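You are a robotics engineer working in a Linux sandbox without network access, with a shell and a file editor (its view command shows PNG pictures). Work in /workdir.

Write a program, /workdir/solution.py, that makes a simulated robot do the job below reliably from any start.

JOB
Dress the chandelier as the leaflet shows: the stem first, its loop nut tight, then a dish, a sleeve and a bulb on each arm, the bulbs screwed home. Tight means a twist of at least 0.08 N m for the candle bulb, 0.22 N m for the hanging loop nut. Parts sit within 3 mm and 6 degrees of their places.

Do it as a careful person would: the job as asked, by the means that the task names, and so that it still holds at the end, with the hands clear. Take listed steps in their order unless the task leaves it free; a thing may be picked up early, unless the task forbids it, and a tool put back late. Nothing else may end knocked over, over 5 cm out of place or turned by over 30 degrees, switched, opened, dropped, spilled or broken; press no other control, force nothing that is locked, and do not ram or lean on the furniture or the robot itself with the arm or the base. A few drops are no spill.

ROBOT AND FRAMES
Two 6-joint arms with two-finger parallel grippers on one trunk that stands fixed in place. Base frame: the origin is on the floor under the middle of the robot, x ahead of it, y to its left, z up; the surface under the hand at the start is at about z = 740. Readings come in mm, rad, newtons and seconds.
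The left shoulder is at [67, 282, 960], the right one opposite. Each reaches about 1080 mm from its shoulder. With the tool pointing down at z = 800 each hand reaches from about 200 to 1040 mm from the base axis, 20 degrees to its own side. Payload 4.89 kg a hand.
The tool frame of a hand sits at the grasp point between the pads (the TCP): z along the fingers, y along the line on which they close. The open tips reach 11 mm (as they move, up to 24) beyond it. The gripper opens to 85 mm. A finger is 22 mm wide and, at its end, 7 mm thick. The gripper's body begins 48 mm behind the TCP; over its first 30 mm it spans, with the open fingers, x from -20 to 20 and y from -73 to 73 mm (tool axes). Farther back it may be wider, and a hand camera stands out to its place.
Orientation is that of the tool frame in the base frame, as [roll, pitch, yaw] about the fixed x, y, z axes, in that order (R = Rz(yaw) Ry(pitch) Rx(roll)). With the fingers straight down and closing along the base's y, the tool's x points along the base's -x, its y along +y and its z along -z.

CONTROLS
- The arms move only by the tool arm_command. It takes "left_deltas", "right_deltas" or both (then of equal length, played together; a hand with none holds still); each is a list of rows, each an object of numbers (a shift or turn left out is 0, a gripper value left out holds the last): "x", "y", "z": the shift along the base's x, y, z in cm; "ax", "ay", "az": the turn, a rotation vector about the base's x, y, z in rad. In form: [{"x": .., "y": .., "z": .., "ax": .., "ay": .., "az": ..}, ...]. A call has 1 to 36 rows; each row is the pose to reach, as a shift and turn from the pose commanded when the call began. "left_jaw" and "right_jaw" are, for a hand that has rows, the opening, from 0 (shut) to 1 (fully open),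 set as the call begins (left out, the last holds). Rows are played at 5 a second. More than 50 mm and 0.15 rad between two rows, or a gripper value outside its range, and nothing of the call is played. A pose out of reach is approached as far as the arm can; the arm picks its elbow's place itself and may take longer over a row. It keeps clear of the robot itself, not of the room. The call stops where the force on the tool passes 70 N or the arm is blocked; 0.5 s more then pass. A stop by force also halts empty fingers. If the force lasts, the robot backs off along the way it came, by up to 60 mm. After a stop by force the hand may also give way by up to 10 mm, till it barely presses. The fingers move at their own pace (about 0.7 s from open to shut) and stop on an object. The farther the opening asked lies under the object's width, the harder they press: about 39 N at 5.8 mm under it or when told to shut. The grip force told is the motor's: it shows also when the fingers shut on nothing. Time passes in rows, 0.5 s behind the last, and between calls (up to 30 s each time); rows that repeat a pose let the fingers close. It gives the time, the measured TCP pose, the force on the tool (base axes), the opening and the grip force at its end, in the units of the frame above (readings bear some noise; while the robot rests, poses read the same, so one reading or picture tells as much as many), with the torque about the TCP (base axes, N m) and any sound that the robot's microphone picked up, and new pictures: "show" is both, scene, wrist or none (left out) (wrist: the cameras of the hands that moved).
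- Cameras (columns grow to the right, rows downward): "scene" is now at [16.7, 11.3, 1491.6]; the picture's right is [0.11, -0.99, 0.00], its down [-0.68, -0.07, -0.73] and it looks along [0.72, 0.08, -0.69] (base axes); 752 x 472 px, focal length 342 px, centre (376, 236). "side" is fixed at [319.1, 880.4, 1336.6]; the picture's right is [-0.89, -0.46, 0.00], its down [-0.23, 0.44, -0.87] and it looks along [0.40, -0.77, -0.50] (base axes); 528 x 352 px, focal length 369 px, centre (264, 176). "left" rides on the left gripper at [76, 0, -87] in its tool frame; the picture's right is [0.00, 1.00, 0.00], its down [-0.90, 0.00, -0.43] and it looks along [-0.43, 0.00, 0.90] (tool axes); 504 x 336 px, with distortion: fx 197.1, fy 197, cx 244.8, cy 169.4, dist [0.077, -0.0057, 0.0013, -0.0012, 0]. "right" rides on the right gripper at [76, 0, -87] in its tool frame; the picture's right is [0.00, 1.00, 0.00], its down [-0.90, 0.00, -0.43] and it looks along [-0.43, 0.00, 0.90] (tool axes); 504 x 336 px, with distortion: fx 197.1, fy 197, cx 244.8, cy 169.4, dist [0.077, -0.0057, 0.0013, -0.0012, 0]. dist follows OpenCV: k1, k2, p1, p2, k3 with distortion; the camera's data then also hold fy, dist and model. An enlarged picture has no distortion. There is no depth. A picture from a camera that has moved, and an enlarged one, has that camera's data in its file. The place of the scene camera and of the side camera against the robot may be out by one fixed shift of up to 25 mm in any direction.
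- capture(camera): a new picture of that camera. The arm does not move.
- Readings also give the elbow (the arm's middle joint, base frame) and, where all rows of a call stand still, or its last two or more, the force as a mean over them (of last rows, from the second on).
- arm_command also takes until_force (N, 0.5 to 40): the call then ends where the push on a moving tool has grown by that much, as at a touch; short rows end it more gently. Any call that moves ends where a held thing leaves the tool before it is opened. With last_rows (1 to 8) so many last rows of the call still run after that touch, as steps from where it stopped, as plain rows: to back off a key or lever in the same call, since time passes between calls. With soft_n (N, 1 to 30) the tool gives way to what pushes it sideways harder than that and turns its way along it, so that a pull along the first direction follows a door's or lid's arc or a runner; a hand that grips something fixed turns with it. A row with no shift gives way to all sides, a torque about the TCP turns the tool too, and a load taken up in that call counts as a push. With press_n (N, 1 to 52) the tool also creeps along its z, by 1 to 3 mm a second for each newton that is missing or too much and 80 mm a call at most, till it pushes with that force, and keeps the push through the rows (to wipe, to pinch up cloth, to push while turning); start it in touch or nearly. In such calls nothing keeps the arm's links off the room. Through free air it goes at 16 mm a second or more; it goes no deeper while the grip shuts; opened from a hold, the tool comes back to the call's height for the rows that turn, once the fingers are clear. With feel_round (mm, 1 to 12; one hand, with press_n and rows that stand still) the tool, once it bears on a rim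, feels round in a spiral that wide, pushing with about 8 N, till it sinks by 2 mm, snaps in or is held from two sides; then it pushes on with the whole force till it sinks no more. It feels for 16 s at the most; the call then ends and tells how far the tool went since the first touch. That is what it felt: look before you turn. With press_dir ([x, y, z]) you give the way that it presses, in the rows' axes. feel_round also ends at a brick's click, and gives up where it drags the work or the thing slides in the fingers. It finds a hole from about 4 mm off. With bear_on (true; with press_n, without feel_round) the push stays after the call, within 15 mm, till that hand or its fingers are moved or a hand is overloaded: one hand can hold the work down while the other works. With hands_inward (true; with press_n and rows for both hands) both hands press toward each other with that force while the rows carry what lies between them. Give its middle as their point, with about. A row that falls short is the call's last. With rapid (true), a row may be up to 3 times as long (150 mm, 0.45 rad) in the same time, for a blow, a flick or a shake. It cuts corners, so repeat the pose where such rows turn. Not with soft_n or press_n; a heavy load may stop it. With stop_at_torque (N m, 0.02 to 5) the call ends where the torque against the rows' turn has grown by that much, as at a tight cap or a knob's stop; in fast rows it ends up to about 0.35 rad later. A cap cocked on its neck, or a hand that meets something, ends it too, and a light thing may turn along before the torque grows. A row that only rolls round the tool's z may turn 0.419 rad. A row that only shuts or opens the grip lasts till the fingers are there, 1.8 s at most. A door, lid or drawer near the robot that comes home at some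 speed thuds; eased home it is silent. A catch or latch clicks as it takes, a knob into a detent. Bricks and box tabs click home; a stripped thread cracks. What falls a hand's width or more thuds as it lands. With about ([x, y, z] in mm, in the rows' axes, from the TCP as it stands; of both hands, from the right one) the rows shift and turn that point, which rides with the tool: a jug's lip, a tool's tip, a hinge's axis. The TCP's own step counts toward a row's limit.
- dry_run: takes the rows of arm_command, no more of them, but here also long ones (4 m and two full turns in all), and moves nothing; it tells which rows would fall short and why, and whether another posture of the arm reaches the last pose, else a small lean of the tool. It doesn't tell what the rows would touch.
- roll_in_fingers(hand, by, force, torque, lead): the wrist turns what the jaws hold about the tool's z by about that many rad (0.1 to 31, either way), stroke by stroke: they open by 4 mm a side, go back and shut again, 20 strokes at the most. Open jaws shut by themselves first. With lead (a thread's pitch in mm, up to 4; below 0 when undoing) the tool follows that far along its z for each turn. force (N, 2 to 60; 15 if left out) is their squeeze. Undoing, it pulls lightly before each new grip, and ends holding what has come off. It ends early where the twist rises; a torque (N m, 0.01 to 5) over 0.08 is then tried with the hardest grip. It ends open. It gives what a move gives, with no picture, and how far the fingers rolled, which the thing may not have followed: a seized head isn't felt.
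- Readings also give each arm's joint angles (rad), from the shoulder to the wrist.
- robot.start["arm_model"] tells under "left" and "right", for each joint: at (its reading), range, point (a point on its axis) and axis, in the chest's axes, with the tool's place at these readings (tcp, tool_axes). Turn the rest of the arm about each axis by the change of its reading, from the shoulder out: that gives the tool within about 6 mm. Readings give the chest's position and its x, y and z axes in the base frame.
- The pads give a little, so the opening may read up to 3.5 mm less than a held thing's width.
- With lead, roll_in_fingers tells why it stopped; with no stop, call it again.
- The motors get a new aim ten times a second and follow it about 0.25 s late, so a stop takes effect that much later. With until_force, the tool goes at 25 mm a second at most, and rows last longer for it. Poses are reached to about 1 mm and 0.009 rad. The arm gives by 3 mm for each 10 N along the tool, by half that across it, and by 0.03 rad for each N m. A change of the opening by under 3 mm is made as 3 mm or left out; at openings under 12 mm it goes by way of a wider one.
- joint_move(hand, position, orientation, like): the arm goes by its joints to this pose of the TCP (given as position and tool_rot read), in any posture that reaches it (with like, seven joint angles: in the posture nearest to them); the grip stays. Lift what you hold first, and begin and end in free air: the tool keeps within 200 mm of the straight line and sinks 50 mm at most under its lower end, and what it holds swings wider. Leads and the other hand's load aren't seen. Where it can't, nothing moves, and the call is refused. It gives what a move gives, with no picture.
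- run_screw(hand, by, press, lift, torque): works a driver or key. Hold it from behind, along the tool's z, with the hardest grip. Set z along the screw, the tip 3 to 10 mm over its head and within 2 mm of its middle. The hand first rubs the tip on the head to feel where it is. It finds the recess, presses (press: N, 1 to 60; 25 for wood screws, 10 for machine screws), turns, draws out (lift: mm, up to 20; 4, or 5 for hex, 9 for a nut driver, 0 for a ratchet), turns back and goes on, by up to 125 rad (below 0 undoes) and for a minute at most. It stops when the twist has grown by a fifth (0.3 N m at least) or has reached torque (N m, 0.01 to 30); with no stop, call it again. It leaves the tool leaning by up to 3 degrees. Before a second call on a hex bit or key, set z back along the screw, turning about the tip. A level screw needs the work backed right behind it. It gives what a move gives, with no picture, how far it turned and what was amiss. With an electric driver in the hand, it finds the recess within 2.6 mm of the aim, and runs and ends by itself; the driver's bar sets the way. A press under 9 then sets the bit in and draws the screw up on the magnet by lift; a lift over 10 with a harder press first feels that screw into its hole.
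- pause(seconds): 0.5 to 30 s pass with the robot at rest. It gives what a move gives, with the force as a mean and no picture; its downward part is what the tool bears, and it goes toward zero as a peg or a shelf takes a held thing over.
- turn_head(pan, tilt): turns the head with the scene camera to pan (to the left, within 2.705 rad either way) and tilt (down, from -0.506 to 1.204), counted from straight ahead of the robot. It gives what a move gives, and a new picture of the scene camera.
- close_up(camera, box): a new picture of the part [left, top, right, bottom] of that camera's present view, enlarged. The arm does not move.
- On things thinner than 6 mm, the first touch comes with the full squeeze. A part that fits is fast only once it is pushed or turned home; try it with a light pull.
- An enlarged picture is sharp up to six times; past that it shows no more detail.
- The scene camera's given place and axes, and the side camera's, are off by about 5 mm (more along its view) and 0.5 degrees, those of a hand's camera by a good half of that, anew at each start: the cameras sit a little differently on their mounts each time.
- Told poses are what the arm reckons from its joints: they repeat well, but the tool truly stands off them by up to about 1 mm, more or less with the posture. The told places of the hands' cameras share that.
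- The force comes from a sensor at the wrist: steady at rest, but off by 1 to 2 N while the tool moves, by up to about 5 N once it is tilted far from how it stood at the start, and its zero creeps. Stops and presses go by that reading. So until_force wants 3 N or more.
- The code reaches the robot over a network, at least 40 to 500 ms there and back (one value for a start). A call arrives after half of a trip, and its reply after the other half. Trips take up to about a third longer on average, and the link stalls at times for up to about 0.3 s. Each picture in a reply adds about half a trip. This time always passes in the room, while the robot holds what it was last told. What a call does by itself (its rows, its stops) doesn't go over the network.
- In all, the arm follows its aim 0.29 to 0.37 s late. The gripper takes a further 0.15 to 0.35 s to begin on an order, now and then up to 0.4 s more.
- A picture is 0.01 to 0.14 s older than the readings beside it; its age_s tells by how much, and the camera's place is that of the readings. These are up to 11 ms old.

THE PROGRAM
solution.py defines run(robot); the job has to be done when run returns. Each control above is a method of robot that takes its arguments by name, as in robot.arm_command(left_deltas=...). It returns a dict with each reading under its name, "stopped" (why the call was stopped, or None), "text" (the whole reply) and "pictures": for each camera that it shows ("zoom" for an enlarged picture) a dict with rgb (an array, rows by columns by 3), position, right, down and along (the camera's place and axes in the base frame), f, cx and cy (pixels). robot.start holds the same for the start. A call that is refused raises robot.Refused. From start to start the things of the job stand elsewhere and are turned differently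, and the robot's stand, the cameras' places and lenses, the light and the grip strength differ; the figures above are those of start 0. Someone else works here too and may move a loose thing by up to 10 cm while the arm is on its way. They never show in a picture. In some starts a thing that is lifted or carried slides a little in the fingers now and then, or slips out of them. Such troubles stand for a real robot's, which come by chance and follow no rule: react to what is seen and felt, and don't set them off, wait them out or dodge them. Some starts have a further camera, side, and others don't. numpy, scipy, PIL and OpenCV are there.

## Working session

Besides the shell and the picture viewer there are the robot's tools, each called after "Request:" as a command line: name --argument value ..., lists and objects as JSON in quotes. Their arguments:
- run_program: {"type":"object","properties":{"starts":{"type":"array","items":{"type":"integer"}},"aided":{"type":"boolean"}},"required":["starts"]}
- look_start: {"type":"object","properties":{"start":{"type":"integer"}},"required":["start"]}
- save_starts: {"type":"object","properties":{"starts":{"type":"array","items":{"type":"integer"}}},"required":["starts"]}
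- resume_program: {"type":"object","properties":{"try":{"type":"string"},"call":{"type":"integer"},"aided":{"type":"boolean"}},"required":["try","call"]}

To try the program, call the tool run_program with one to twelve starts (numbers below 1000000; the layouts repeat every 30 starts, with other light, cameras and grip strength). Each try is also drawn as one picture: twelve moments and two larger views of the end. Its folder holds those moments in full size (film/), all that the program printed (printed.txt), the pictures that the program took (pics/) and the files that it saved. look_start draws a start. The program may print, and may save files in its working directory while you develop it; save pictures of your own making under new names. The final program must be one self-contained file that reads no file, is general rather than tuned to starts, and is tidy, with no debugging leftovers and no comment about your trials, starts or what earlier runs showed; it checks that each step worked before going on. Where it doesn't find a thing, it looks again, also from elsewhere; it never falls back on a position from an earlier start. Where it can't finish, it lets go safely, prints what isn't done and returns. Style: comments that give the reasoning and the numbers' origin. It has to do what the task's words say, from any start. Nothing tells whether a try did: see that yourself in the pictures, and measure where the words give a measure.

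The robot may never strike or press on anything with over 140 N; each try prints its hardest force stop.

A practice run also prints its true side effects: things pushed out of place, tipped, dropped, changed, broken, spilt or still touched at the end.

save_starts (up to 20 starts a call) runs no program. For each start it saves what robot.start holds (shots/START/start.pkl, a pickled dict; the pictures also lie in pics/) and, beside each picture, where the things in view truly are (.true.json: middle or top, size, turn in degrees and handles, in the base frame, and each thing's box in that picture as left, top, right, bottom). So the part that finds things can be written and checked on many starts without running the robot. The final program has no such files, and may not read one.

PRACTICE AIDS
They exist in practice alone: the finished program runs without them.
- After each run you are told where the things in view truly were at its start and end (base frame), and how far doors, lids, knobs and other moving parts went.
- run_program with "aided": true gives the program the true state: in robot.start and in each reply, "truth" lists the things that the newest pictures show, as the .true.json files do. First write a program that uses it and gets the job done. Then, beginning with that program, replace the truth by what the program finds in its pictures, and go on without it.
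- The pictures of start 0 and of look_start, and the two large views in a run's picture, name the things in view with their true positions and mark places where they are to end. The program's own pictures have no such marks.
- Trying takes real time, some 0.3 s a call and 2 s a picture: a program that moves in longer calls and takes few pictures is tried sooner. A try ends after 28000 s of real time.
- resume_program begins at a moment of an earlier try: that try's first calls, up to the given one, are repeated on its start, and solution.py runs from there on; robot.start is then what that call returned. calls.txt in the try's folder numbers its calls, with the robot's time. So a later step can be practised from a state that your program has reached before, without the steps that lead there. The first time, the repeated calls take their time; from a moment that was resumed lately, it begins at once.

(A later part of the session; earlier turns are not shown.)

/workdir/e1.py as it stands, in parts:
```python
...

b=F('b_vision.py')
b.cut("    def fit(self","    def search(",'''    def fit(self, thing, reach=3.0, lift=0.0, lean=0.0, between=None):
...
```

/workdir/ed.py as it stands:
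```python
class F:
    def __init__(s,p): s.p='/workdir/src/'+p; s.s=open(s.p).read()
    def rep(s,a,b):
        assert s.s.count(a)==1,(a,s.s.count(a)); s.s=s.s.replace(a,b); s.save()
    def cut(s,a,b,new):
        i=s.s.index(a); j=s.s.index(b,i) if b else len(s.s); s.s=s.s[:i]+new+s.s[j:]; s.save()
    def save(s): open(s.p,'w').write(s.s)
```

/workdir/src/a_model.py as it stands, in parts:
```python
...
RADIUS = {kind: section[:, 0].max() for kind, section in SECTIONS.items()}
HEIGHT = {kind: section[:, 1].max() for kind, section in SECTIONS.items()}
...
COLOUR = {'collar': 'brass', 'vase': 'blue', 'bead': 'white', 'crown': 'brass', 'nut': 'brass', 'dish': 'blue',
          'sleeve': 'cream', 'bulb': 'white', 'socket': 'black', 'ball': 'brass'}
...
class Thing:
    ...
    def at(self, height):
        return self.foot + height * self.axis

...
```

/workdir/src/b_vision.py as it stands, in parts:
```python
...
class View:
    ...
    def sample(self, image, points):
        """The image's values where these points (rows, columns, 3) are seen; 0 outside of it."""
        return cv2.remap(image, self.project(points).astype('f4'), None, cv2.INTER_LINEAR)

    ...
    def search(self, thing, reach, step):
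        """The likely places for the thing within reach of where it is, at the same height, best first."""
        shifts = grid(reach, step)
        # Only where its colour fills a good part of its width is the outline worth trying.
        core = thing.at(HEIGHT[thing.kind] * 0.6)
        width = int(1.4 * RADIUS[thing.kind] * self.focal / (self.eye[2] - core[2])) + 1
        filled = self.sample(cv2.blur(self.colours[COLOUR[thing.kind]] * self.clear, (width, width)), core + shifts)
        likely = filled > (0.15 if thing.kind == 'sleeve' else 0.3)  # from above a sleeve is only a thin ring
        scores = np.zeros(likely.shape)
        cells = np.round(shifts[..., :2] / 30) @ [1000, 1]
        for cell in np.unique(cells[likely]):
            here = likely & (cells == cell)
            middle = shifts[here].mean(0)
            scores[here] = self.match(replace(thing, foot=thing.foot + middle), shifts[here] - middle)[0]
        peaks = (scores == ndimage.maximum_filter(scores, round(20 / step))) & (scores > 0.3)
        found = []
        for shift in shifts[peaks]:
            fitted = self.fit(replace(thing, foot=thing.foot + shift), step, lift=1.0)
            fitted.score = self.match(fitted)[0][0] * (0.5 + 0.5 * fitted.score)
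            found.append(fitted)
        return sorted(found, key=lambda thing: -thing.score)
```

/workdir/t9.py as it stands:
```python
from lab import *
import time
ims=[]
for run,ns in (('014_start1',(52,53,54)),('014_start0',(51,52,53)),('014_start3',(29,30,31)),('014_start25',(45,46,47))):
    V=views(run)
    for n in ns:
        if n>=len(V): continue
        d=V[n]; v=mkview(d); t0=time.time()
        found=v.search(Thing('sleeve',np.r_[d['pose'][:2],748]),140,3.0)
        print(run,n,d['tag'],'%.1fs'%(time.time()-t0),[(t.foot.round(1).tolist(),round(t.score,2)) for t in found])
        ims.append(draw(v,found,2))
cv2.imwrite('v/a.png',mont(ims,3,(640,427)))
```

View /workdir/v/a.png

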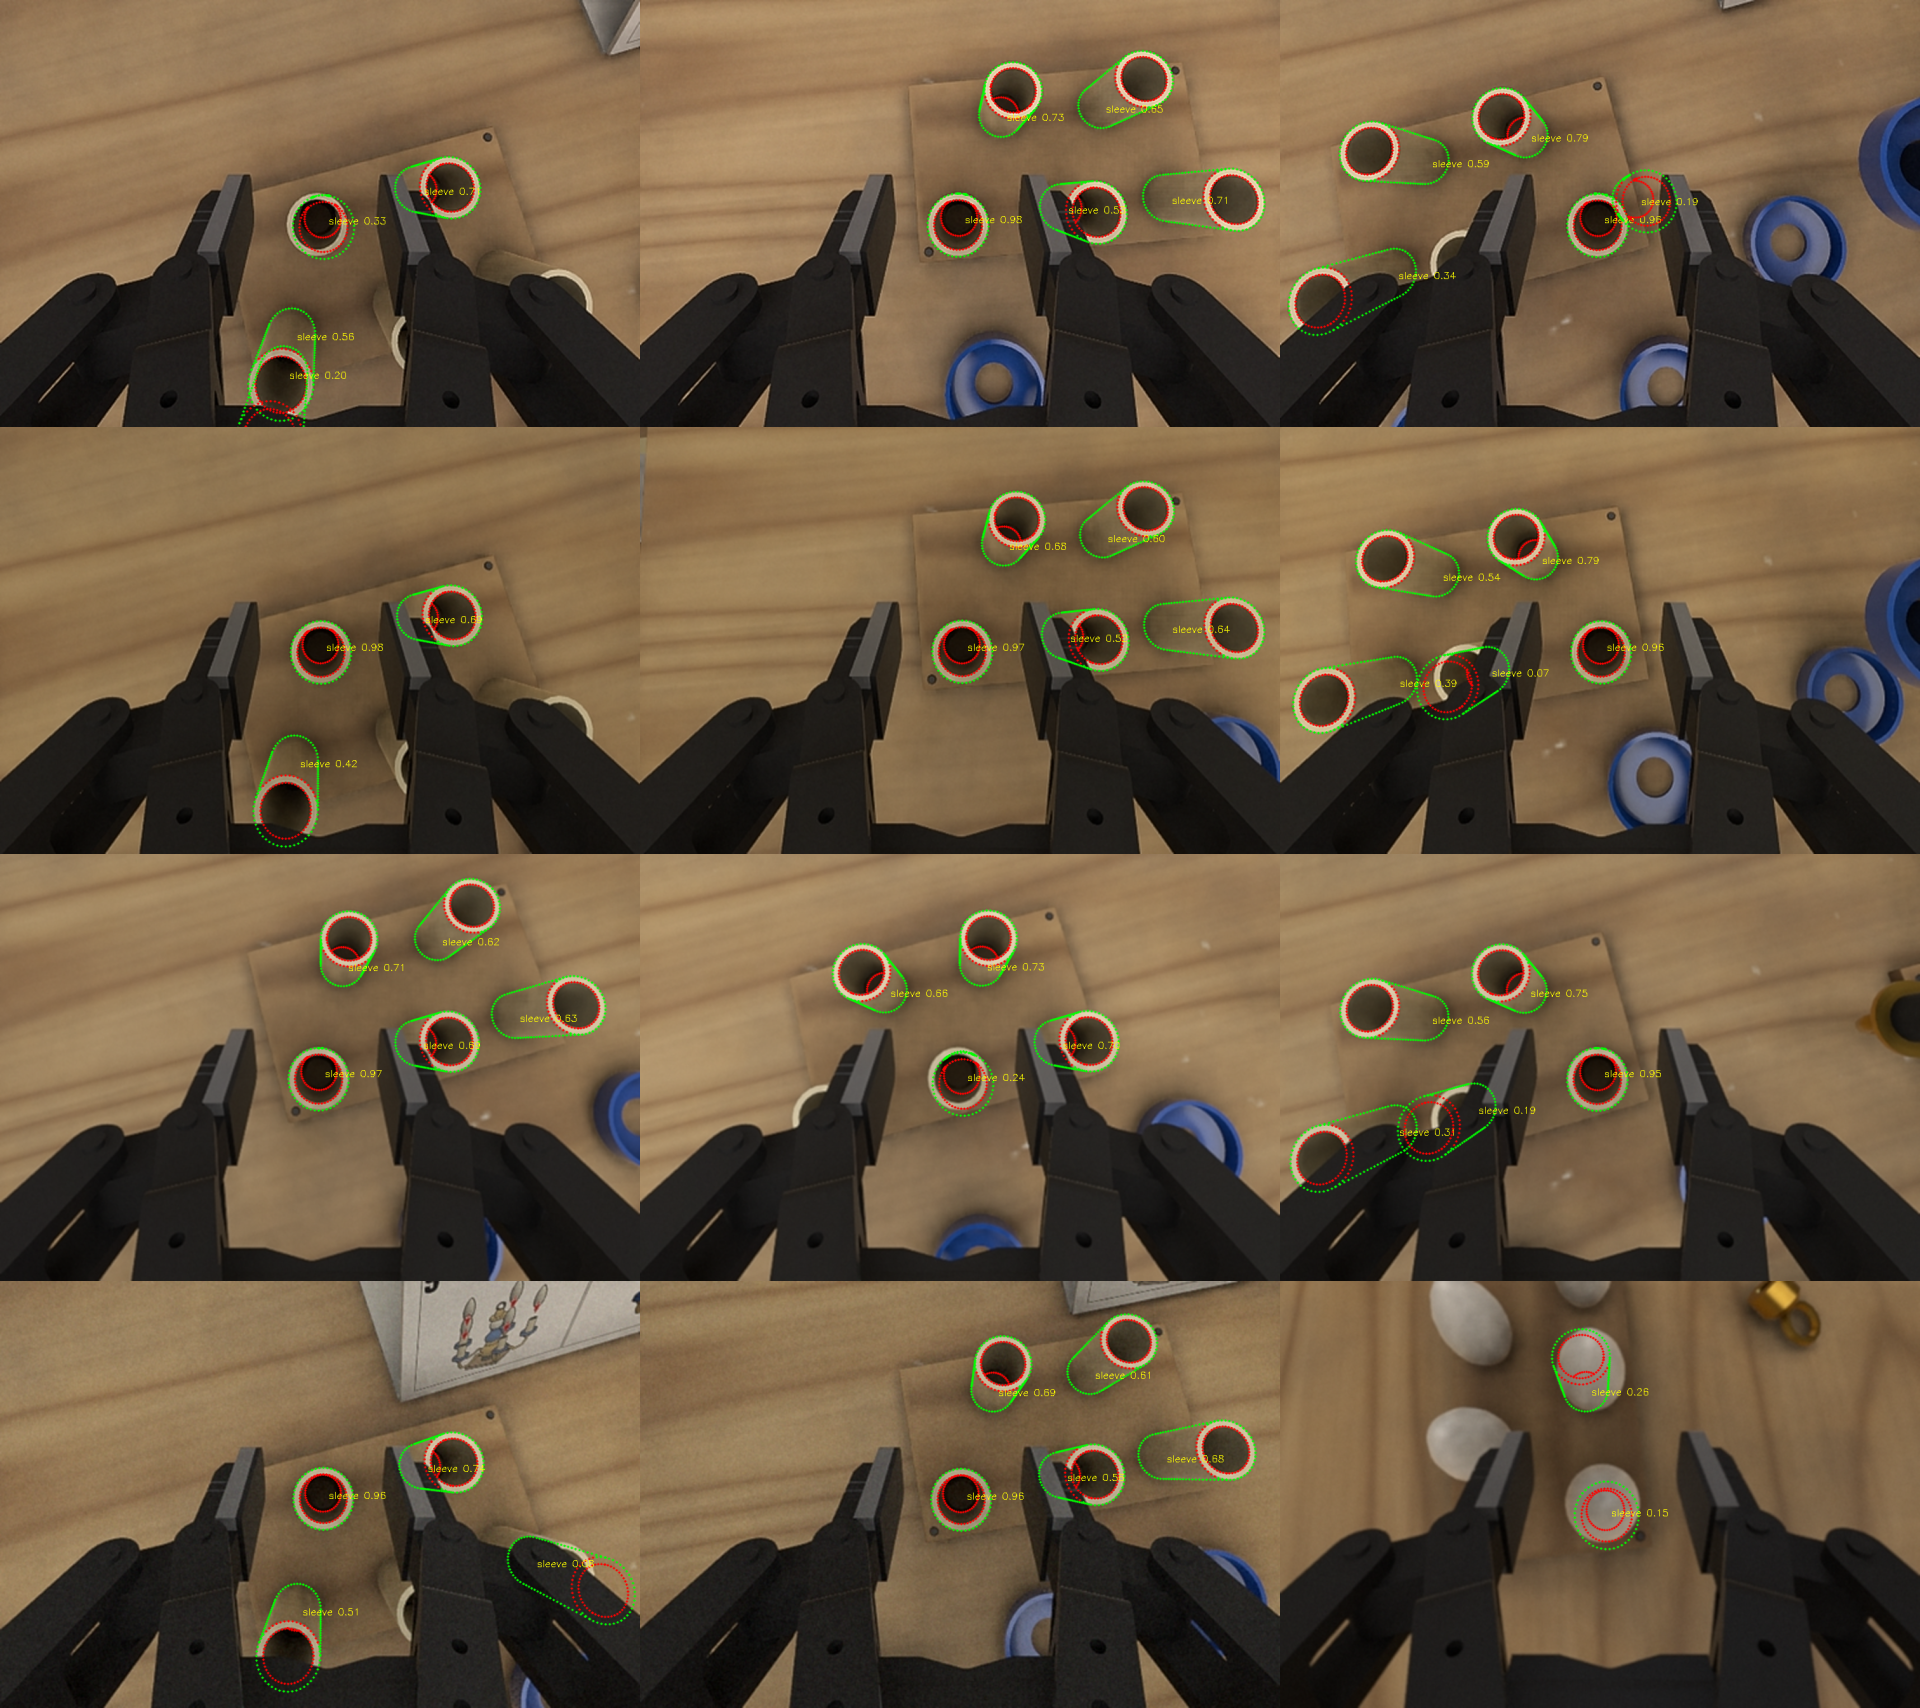

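```bash
cd /workdir && python3 - <<'E'
from ed import F
f=F('b_vision.py')
f.cut("        # Only where its colour fills","        scores = np.zeros",'''        # Only where its colour fills a good part of its width is the outline worth trying; a sleeve may show only its rim.
        core, (span, share) = thing.at(HEIGHT[thing.kind] * 0.6), (2.6, 0.08) if thing.kind == 'sleeve' else (1.4, 0.3)
        width = int(span * RADIUS[thing.kind] * self.focal / (self.eye[2] - core[2])) + 1
        likely = self.sample(cv2.blur(self.colours[COLOUR[thing.kind]] * self.clear, (width, width)), core + shifts) > share
''')
E
python3 t9.py | sed 's/np.float64//g' | cut -c1-200; grep -h -B2 -A4 LOST runs/014_start1/printed.txt runs/014_start25/printed.txt | cut -c1-330; grep -h -E "^[0-9]+ (look|arc)" runs/014_start*/printed.txt | cut -c1-120
```

```text
014_start1 52 take 0.4s [([949.8, 386.5, 747.5], (0.98)), ([949.8, 322.4, 747.6], (0.71)), ([889.7, 418.6, 747.6], (0.56)), ([889.8, 290.7, 747.9], (0.31)), ([871.2, 428.1, 747.9], (0.2)), ([948.7, 33
014_start1 53 take 0.4s [([889.8, 418.8, 747.5], (0.98)), ([950.2, 386.6, 747.4], (0.73)), ([889.9, 290.6, 747.7], (0.71)), ([950.1, 322.5, 747.6], (0.65)), ([889.9, 354.7, 747.7], (0.53)), ([901.8, 4
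014_start1 54 take 0.4s [([889.7, 290.9, 747.6], (0.96)), ([950.1, 322.9, 747.4], (0.79)), ([950.0, 386.9, 747.7], (0.59)), ([889.8, 418.6, 747.9], (0.34)), ([909.3, 306.0, 748.0], (0.17)), ([909.5, 2
014_start0 51 take 0.4s [([899.7, 436.9, 747.5], (0.98)), ([899.8, 372.7, 747.5], (0.69)), ([834.7, 470.9, 748.0], (0.33)), ([839.7, 341.1, 748.0], (0.27)), ([898.8, 389.0, 748.0], (0.13))]
014_start0 52 take 0.4s [([839.6, 468.9, 747.5], (0.97)), ([900.0, 436.7, 747.4], (0.68)), ([839.7, 340.6, 747.7], (0.64)), ([899.9, 372.7, 747.7], (0.6)), ([839.7, 404.9, 747.7], (0.52)), ([848.1, 49
014_start0 53 take 0.4s [([839.8, 340.8, 747.5], (0.96)), ([900.2, 372.9, 747.3], (0.79)), ([900.1, 436.8, 747.5], (0.54)), ([840.1, 468.8, 747.6], (0.39)), ([839.9, 404.7, 747.9], (0.34)), ([852.2, 3
014_start3 29 take 0.5s [([890.3, 419.1, 747.5], (0.97)), ([950.7, 387.0, 747.4], (0.71)), ([890.5, 354.9, 747.4], (0.69)), ([890.6, 290.8, 747.5], (0.63)), ([950.8, 322.9, 747.5], (0.62)), ([905.6, 4
014_start3 30 take 0.4s [([890.0, 354.7, 747.5], (0.97)), ([950.4, 322.6, 747.3], (0.73)), ([890.2, 290.5, 747.4], (0.7)), ([950.3, 386.9, 747.3], (0.66)), ([897.3, 331.3, 748.0], (0.18)), ([906.9, 37
014_start3 31 take 0.4s [([890.2, 291.1, 747.5], (0.95)), ([950.5, 323.3, 747.2], (0.75)), ([950.3, 387.3, 747.4], (0.56)), ([890.0, 418.9, 747.9], (0.31)), ([898.3, 267.6, 748.0], (0.18)), ([906.8, 3
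014_start25 45 take 0.4s [([900.1, 335.7, 747.6], (0.96)), ([900.3, 271.4, 747.5], (0.74)), ([839.7, 367.7, 747.9], (0.51)), ([824.5, 372.3, 748.0], (0.18)), ([914.4, 315.8, 748.0], (0.14)), ([833.4, 
014_start25 46 take 0.5s [([840.2, 367.9, 747.5], (0.96)), ([900.6, 336.0, 747.3], (0.69)), ([840.6, 239.7, 747.6], (0.68)), ([900.7, 272.0, 747.5], (0.61)), ([840.4, 303.8, 747.5], (0.56)), ([845.2, 
014_start25 47 take 0.5s [([844.8, -352.8, 748.0], (0.26)), ([907.0, -383.2, 748.0], (0.2)), ([900.5, -388.5, 748.0], (0.16)), ([837.3, -280.1, 748.0], (0.14)), ([897.4, -318.0, 748.0], (0.13))]
160 plan nut[ 795.2 -362.1  739.9] s0.71 loop115 right [75. 35.] [0. 0.] 11.70
172 shut 21 nut[ 794.8 -361.3  740. ] s0.59 loop115 [ 0.5 -0.6 -0.5] w 27.10 23.6 [-1.   0.3 -1.7]
174 LOST nut [ 792.9 -367.5  826.6   74.9   35. ] 0.00 stopped in row 6 (right hand): the held thing left the tool; the commanded pose is now the measured one
174 TROUBLE the nut is not in the fingers
182 plan nut[ 793.4 -358.8  740. ] s0.64 loop75 right [35. 35.] [0. 0.] 11.70
196 shut 23 nut[ 795.  -359.5  740. ] s0.48 loop80 [-0.3  0.2  0.1] w 27.10 24.0 [-0.1  0.1 -1.6]
202 beside 24 az 95.00 21.68 held [-0.7  1.1 -0.4] [-0.1  0.2] 0.74 target [0.1 0.7] 0.61 w 27.10
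--
184 plan nut[ 757.2 -403.   739.9] s0.51 loop140 right [285.  35.] [0. 0.] 9.70
203 shut 21 nut[ 757.1 -404.9  740. ] s0.44 loop85 [-0.1  0.3  0.2] w 27.60 21.0 [0.  0.  0.7]
205 LOST nut [ 755.4 -397.3  840.6  285.    34.7] 0.00 stopped in row 7 (right hand): the held thing left the tool; the commanded pose is now the measured one
205 TROUBLE the nut is not in the fingers
244 plan nut[ 714.7 -402.6  740. ] s0.55 loop30 right [ 5. 35.] [0. 0.] 11.70
252 not there 27 [bulb[ 838.4 -284.2  744.1] s0.89, bulb[ 839.1 -347.   744. ] s0.88, bulb[ 839.  -411.4  744. ] s0.88, bulb[ 898.5 -315.5  744.4] s0.88, bulb[ 898.8 -379.5  744.1] s0.83, sleeve[839.6 241.3 747.8] s0.75, dish[748.4 331.3 740.1] s0.67, sleeve[839.1 304.9 748.1] s0.67, dish[644.4 250.7 740.2] s0.66, dish[753.9 233
252 plan nut[ 699.7 -384.8  740. ] s0.44 loop75 right [35. 35.] [0. 0.] 11.70
216 arc left -30.00 -330.00 0
225 look 25 [-0.1 -0.4  0.6] 0.67 [ 790.    80.1 1018.2  -30.1   20. ]
454 look 26 [ 0.3 -0.2 -0.2] 0.45 nut[790.   80.1 940. ] s0.00 loop-1348
562 arc left -30.00 -100.00 40
572 look 41 [-0.1 -0.1  1.1] 1.00 [914.9  80.  975.1 -29.9  40. ]
927 look 42 [ 0.  -0.3 -0.5] 0.98 bulb[915.   80.  869.5] s0.00
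1026 arc left -20.00 -330.00 10
1036 look 57 [ 0.6 -0.4  0.3] 0.89 [828.8 199.  977.2 -20.   20. ]
1157 look 58 [ 0.6 -0.3  0.5] 0.85 bulb[828.7 199.  869.8] s0.00
214 arc left -35.00 -330.00 0
222 look 26 [ 0.4 -0.1  0.5] 0.56 [ 839.4   29.7 1018.3  -35.    20. ]
594 look 27 [-1.7  1.2 -0.4] 0.32 nut[839.4  29.7 940. ] s0.00 loop-1607
699 arc left -35.00 -85.00 50
708 look 42 [ 0.1  0.4 -0.3] 0.98 [964.5  29.5 977.4 -35.   49.9]
958 look 43 [-0.   0.4 -0.1] 0.99 bulb[964.4  29.6 869.9] s0.00
1045 arc left -25.00 -330.00 0
1054 look 58 [ 1.  -0.2  0.6] 0.91 [878.1 148.5 976.5 -25.   20. ]
1129 look 59 [ 1.1 -0.2  0.5] 0.89 bulb[878.1 148.5 869.5] s0.00
424 arc right 95.00 35.00 40
426 look 50 [ 1.  -0.6  1.1] 0.98 [914.4 -20.7 974.8  35.   40. ]
637 look 51 [ 0.9 -0.5 -0. ] 0.99 bulb[914.5 -20.7 869.5] s0.00
743 arc left -30.00 -330.00 0
753 look 66 [ 1.2 -0.6  1. ] 0.95 [827.8  97.8 975.3 -30.   20. ]
830 look 67 [ 1.2 -0.4  0.3] 0.92 bulb[827.7  97.9 869.5] s0.00
201 arc left -35.00 -330.00 0
209 look 24 [ 0.4 -0.4  0.1] 0.69 [ 840.2   30.4 1018.2  -35.    20. ]
439 look 25 [ 0.3 -0.6 -0. ] 0.34 nut[840.2  30.4 940. ] s0.00 loop-1419
527 arc left -35.00 -80.00 45
537 look 40 [-0.  -0.4  0.6] 0.98 [965.2  30.5 976.8 -34.9  45.1]
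778 look 41 [-0.1 -0.4  0.8] 0.98 bulb[965.2  30.6 869.5] s0.00
865 arc left -25.00 -330.00 0
874 look 56 [ 0.8 -0.7  1.6] 0.80 [878.6 149.3 975.5 -25.   20. ]
956 look 57 [ 1.1 -0.5  0.3] 0.77 bulb[878.6 149.3 869.5] s0.00
```

```bash
cd /workdir && grep -n "Only where its colour" -A4 src/b_vision.py && grep -n "turn_loop" src/*.py; ls -la src | head -20
```

```text
198:        # Only where its colour fills a good part of its width is the outline worth trying; a sleeve may show only its rim.
199-        core, (span, share) = thing.at(HEIGHT[thing.kind] * 0.6), (2.6, 0.08) if thing.kind == 'sleeve' else (1.4, 0.3)
200-        width = int(span * RADIUS[thing.kind] * self.focal / (self.eye[2] - core[2])) + 1
201-        likely = self.sample(cv2.blur(self.colours[COLOUR[thing.kind]] * self.clear, (width, width)), core + shifts) > share
202-        scores = np.zeros(likely.shape)
src/c_bench.py:116:        found = [view.turn_loop(thing) if thing.kind == 'nut' else thing for thing in found if thing.score > 0.4]
total 100
drwxr-xr-x  2 agent agent  4096 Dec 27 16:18 .
drwxr-xr-x 10 agent agent  4096 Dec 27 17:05 ..
-rw-r--r--  1 agent agent 22684 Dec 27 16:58 a_model.py
-rw-r--r--  1 agent agent 12875 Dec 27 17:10 b_vision.py
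-rw-r--r--  1 agent agent  7790 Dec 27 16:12 c_bench.py
-rw-r--r--  1 agent agent 17422 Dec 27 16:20 d_job.py
-rw-r--r--  1 agent agent  2467 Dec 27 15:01 dev0.py
-rw-r--r--  1 agent agent  3317 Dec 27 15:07 dev1.py
-rw-r--r--  1 agent agent   885 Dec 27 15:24 dev2.py
-rw-r--r--  1 agent agent  1013 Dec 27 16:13 dev3.py
-rw-r--r--  1 agent agent   638 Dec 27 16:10 dev4.py
-rw-r--r--  1 agent agent  2730 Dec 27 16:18 devlog.py
```

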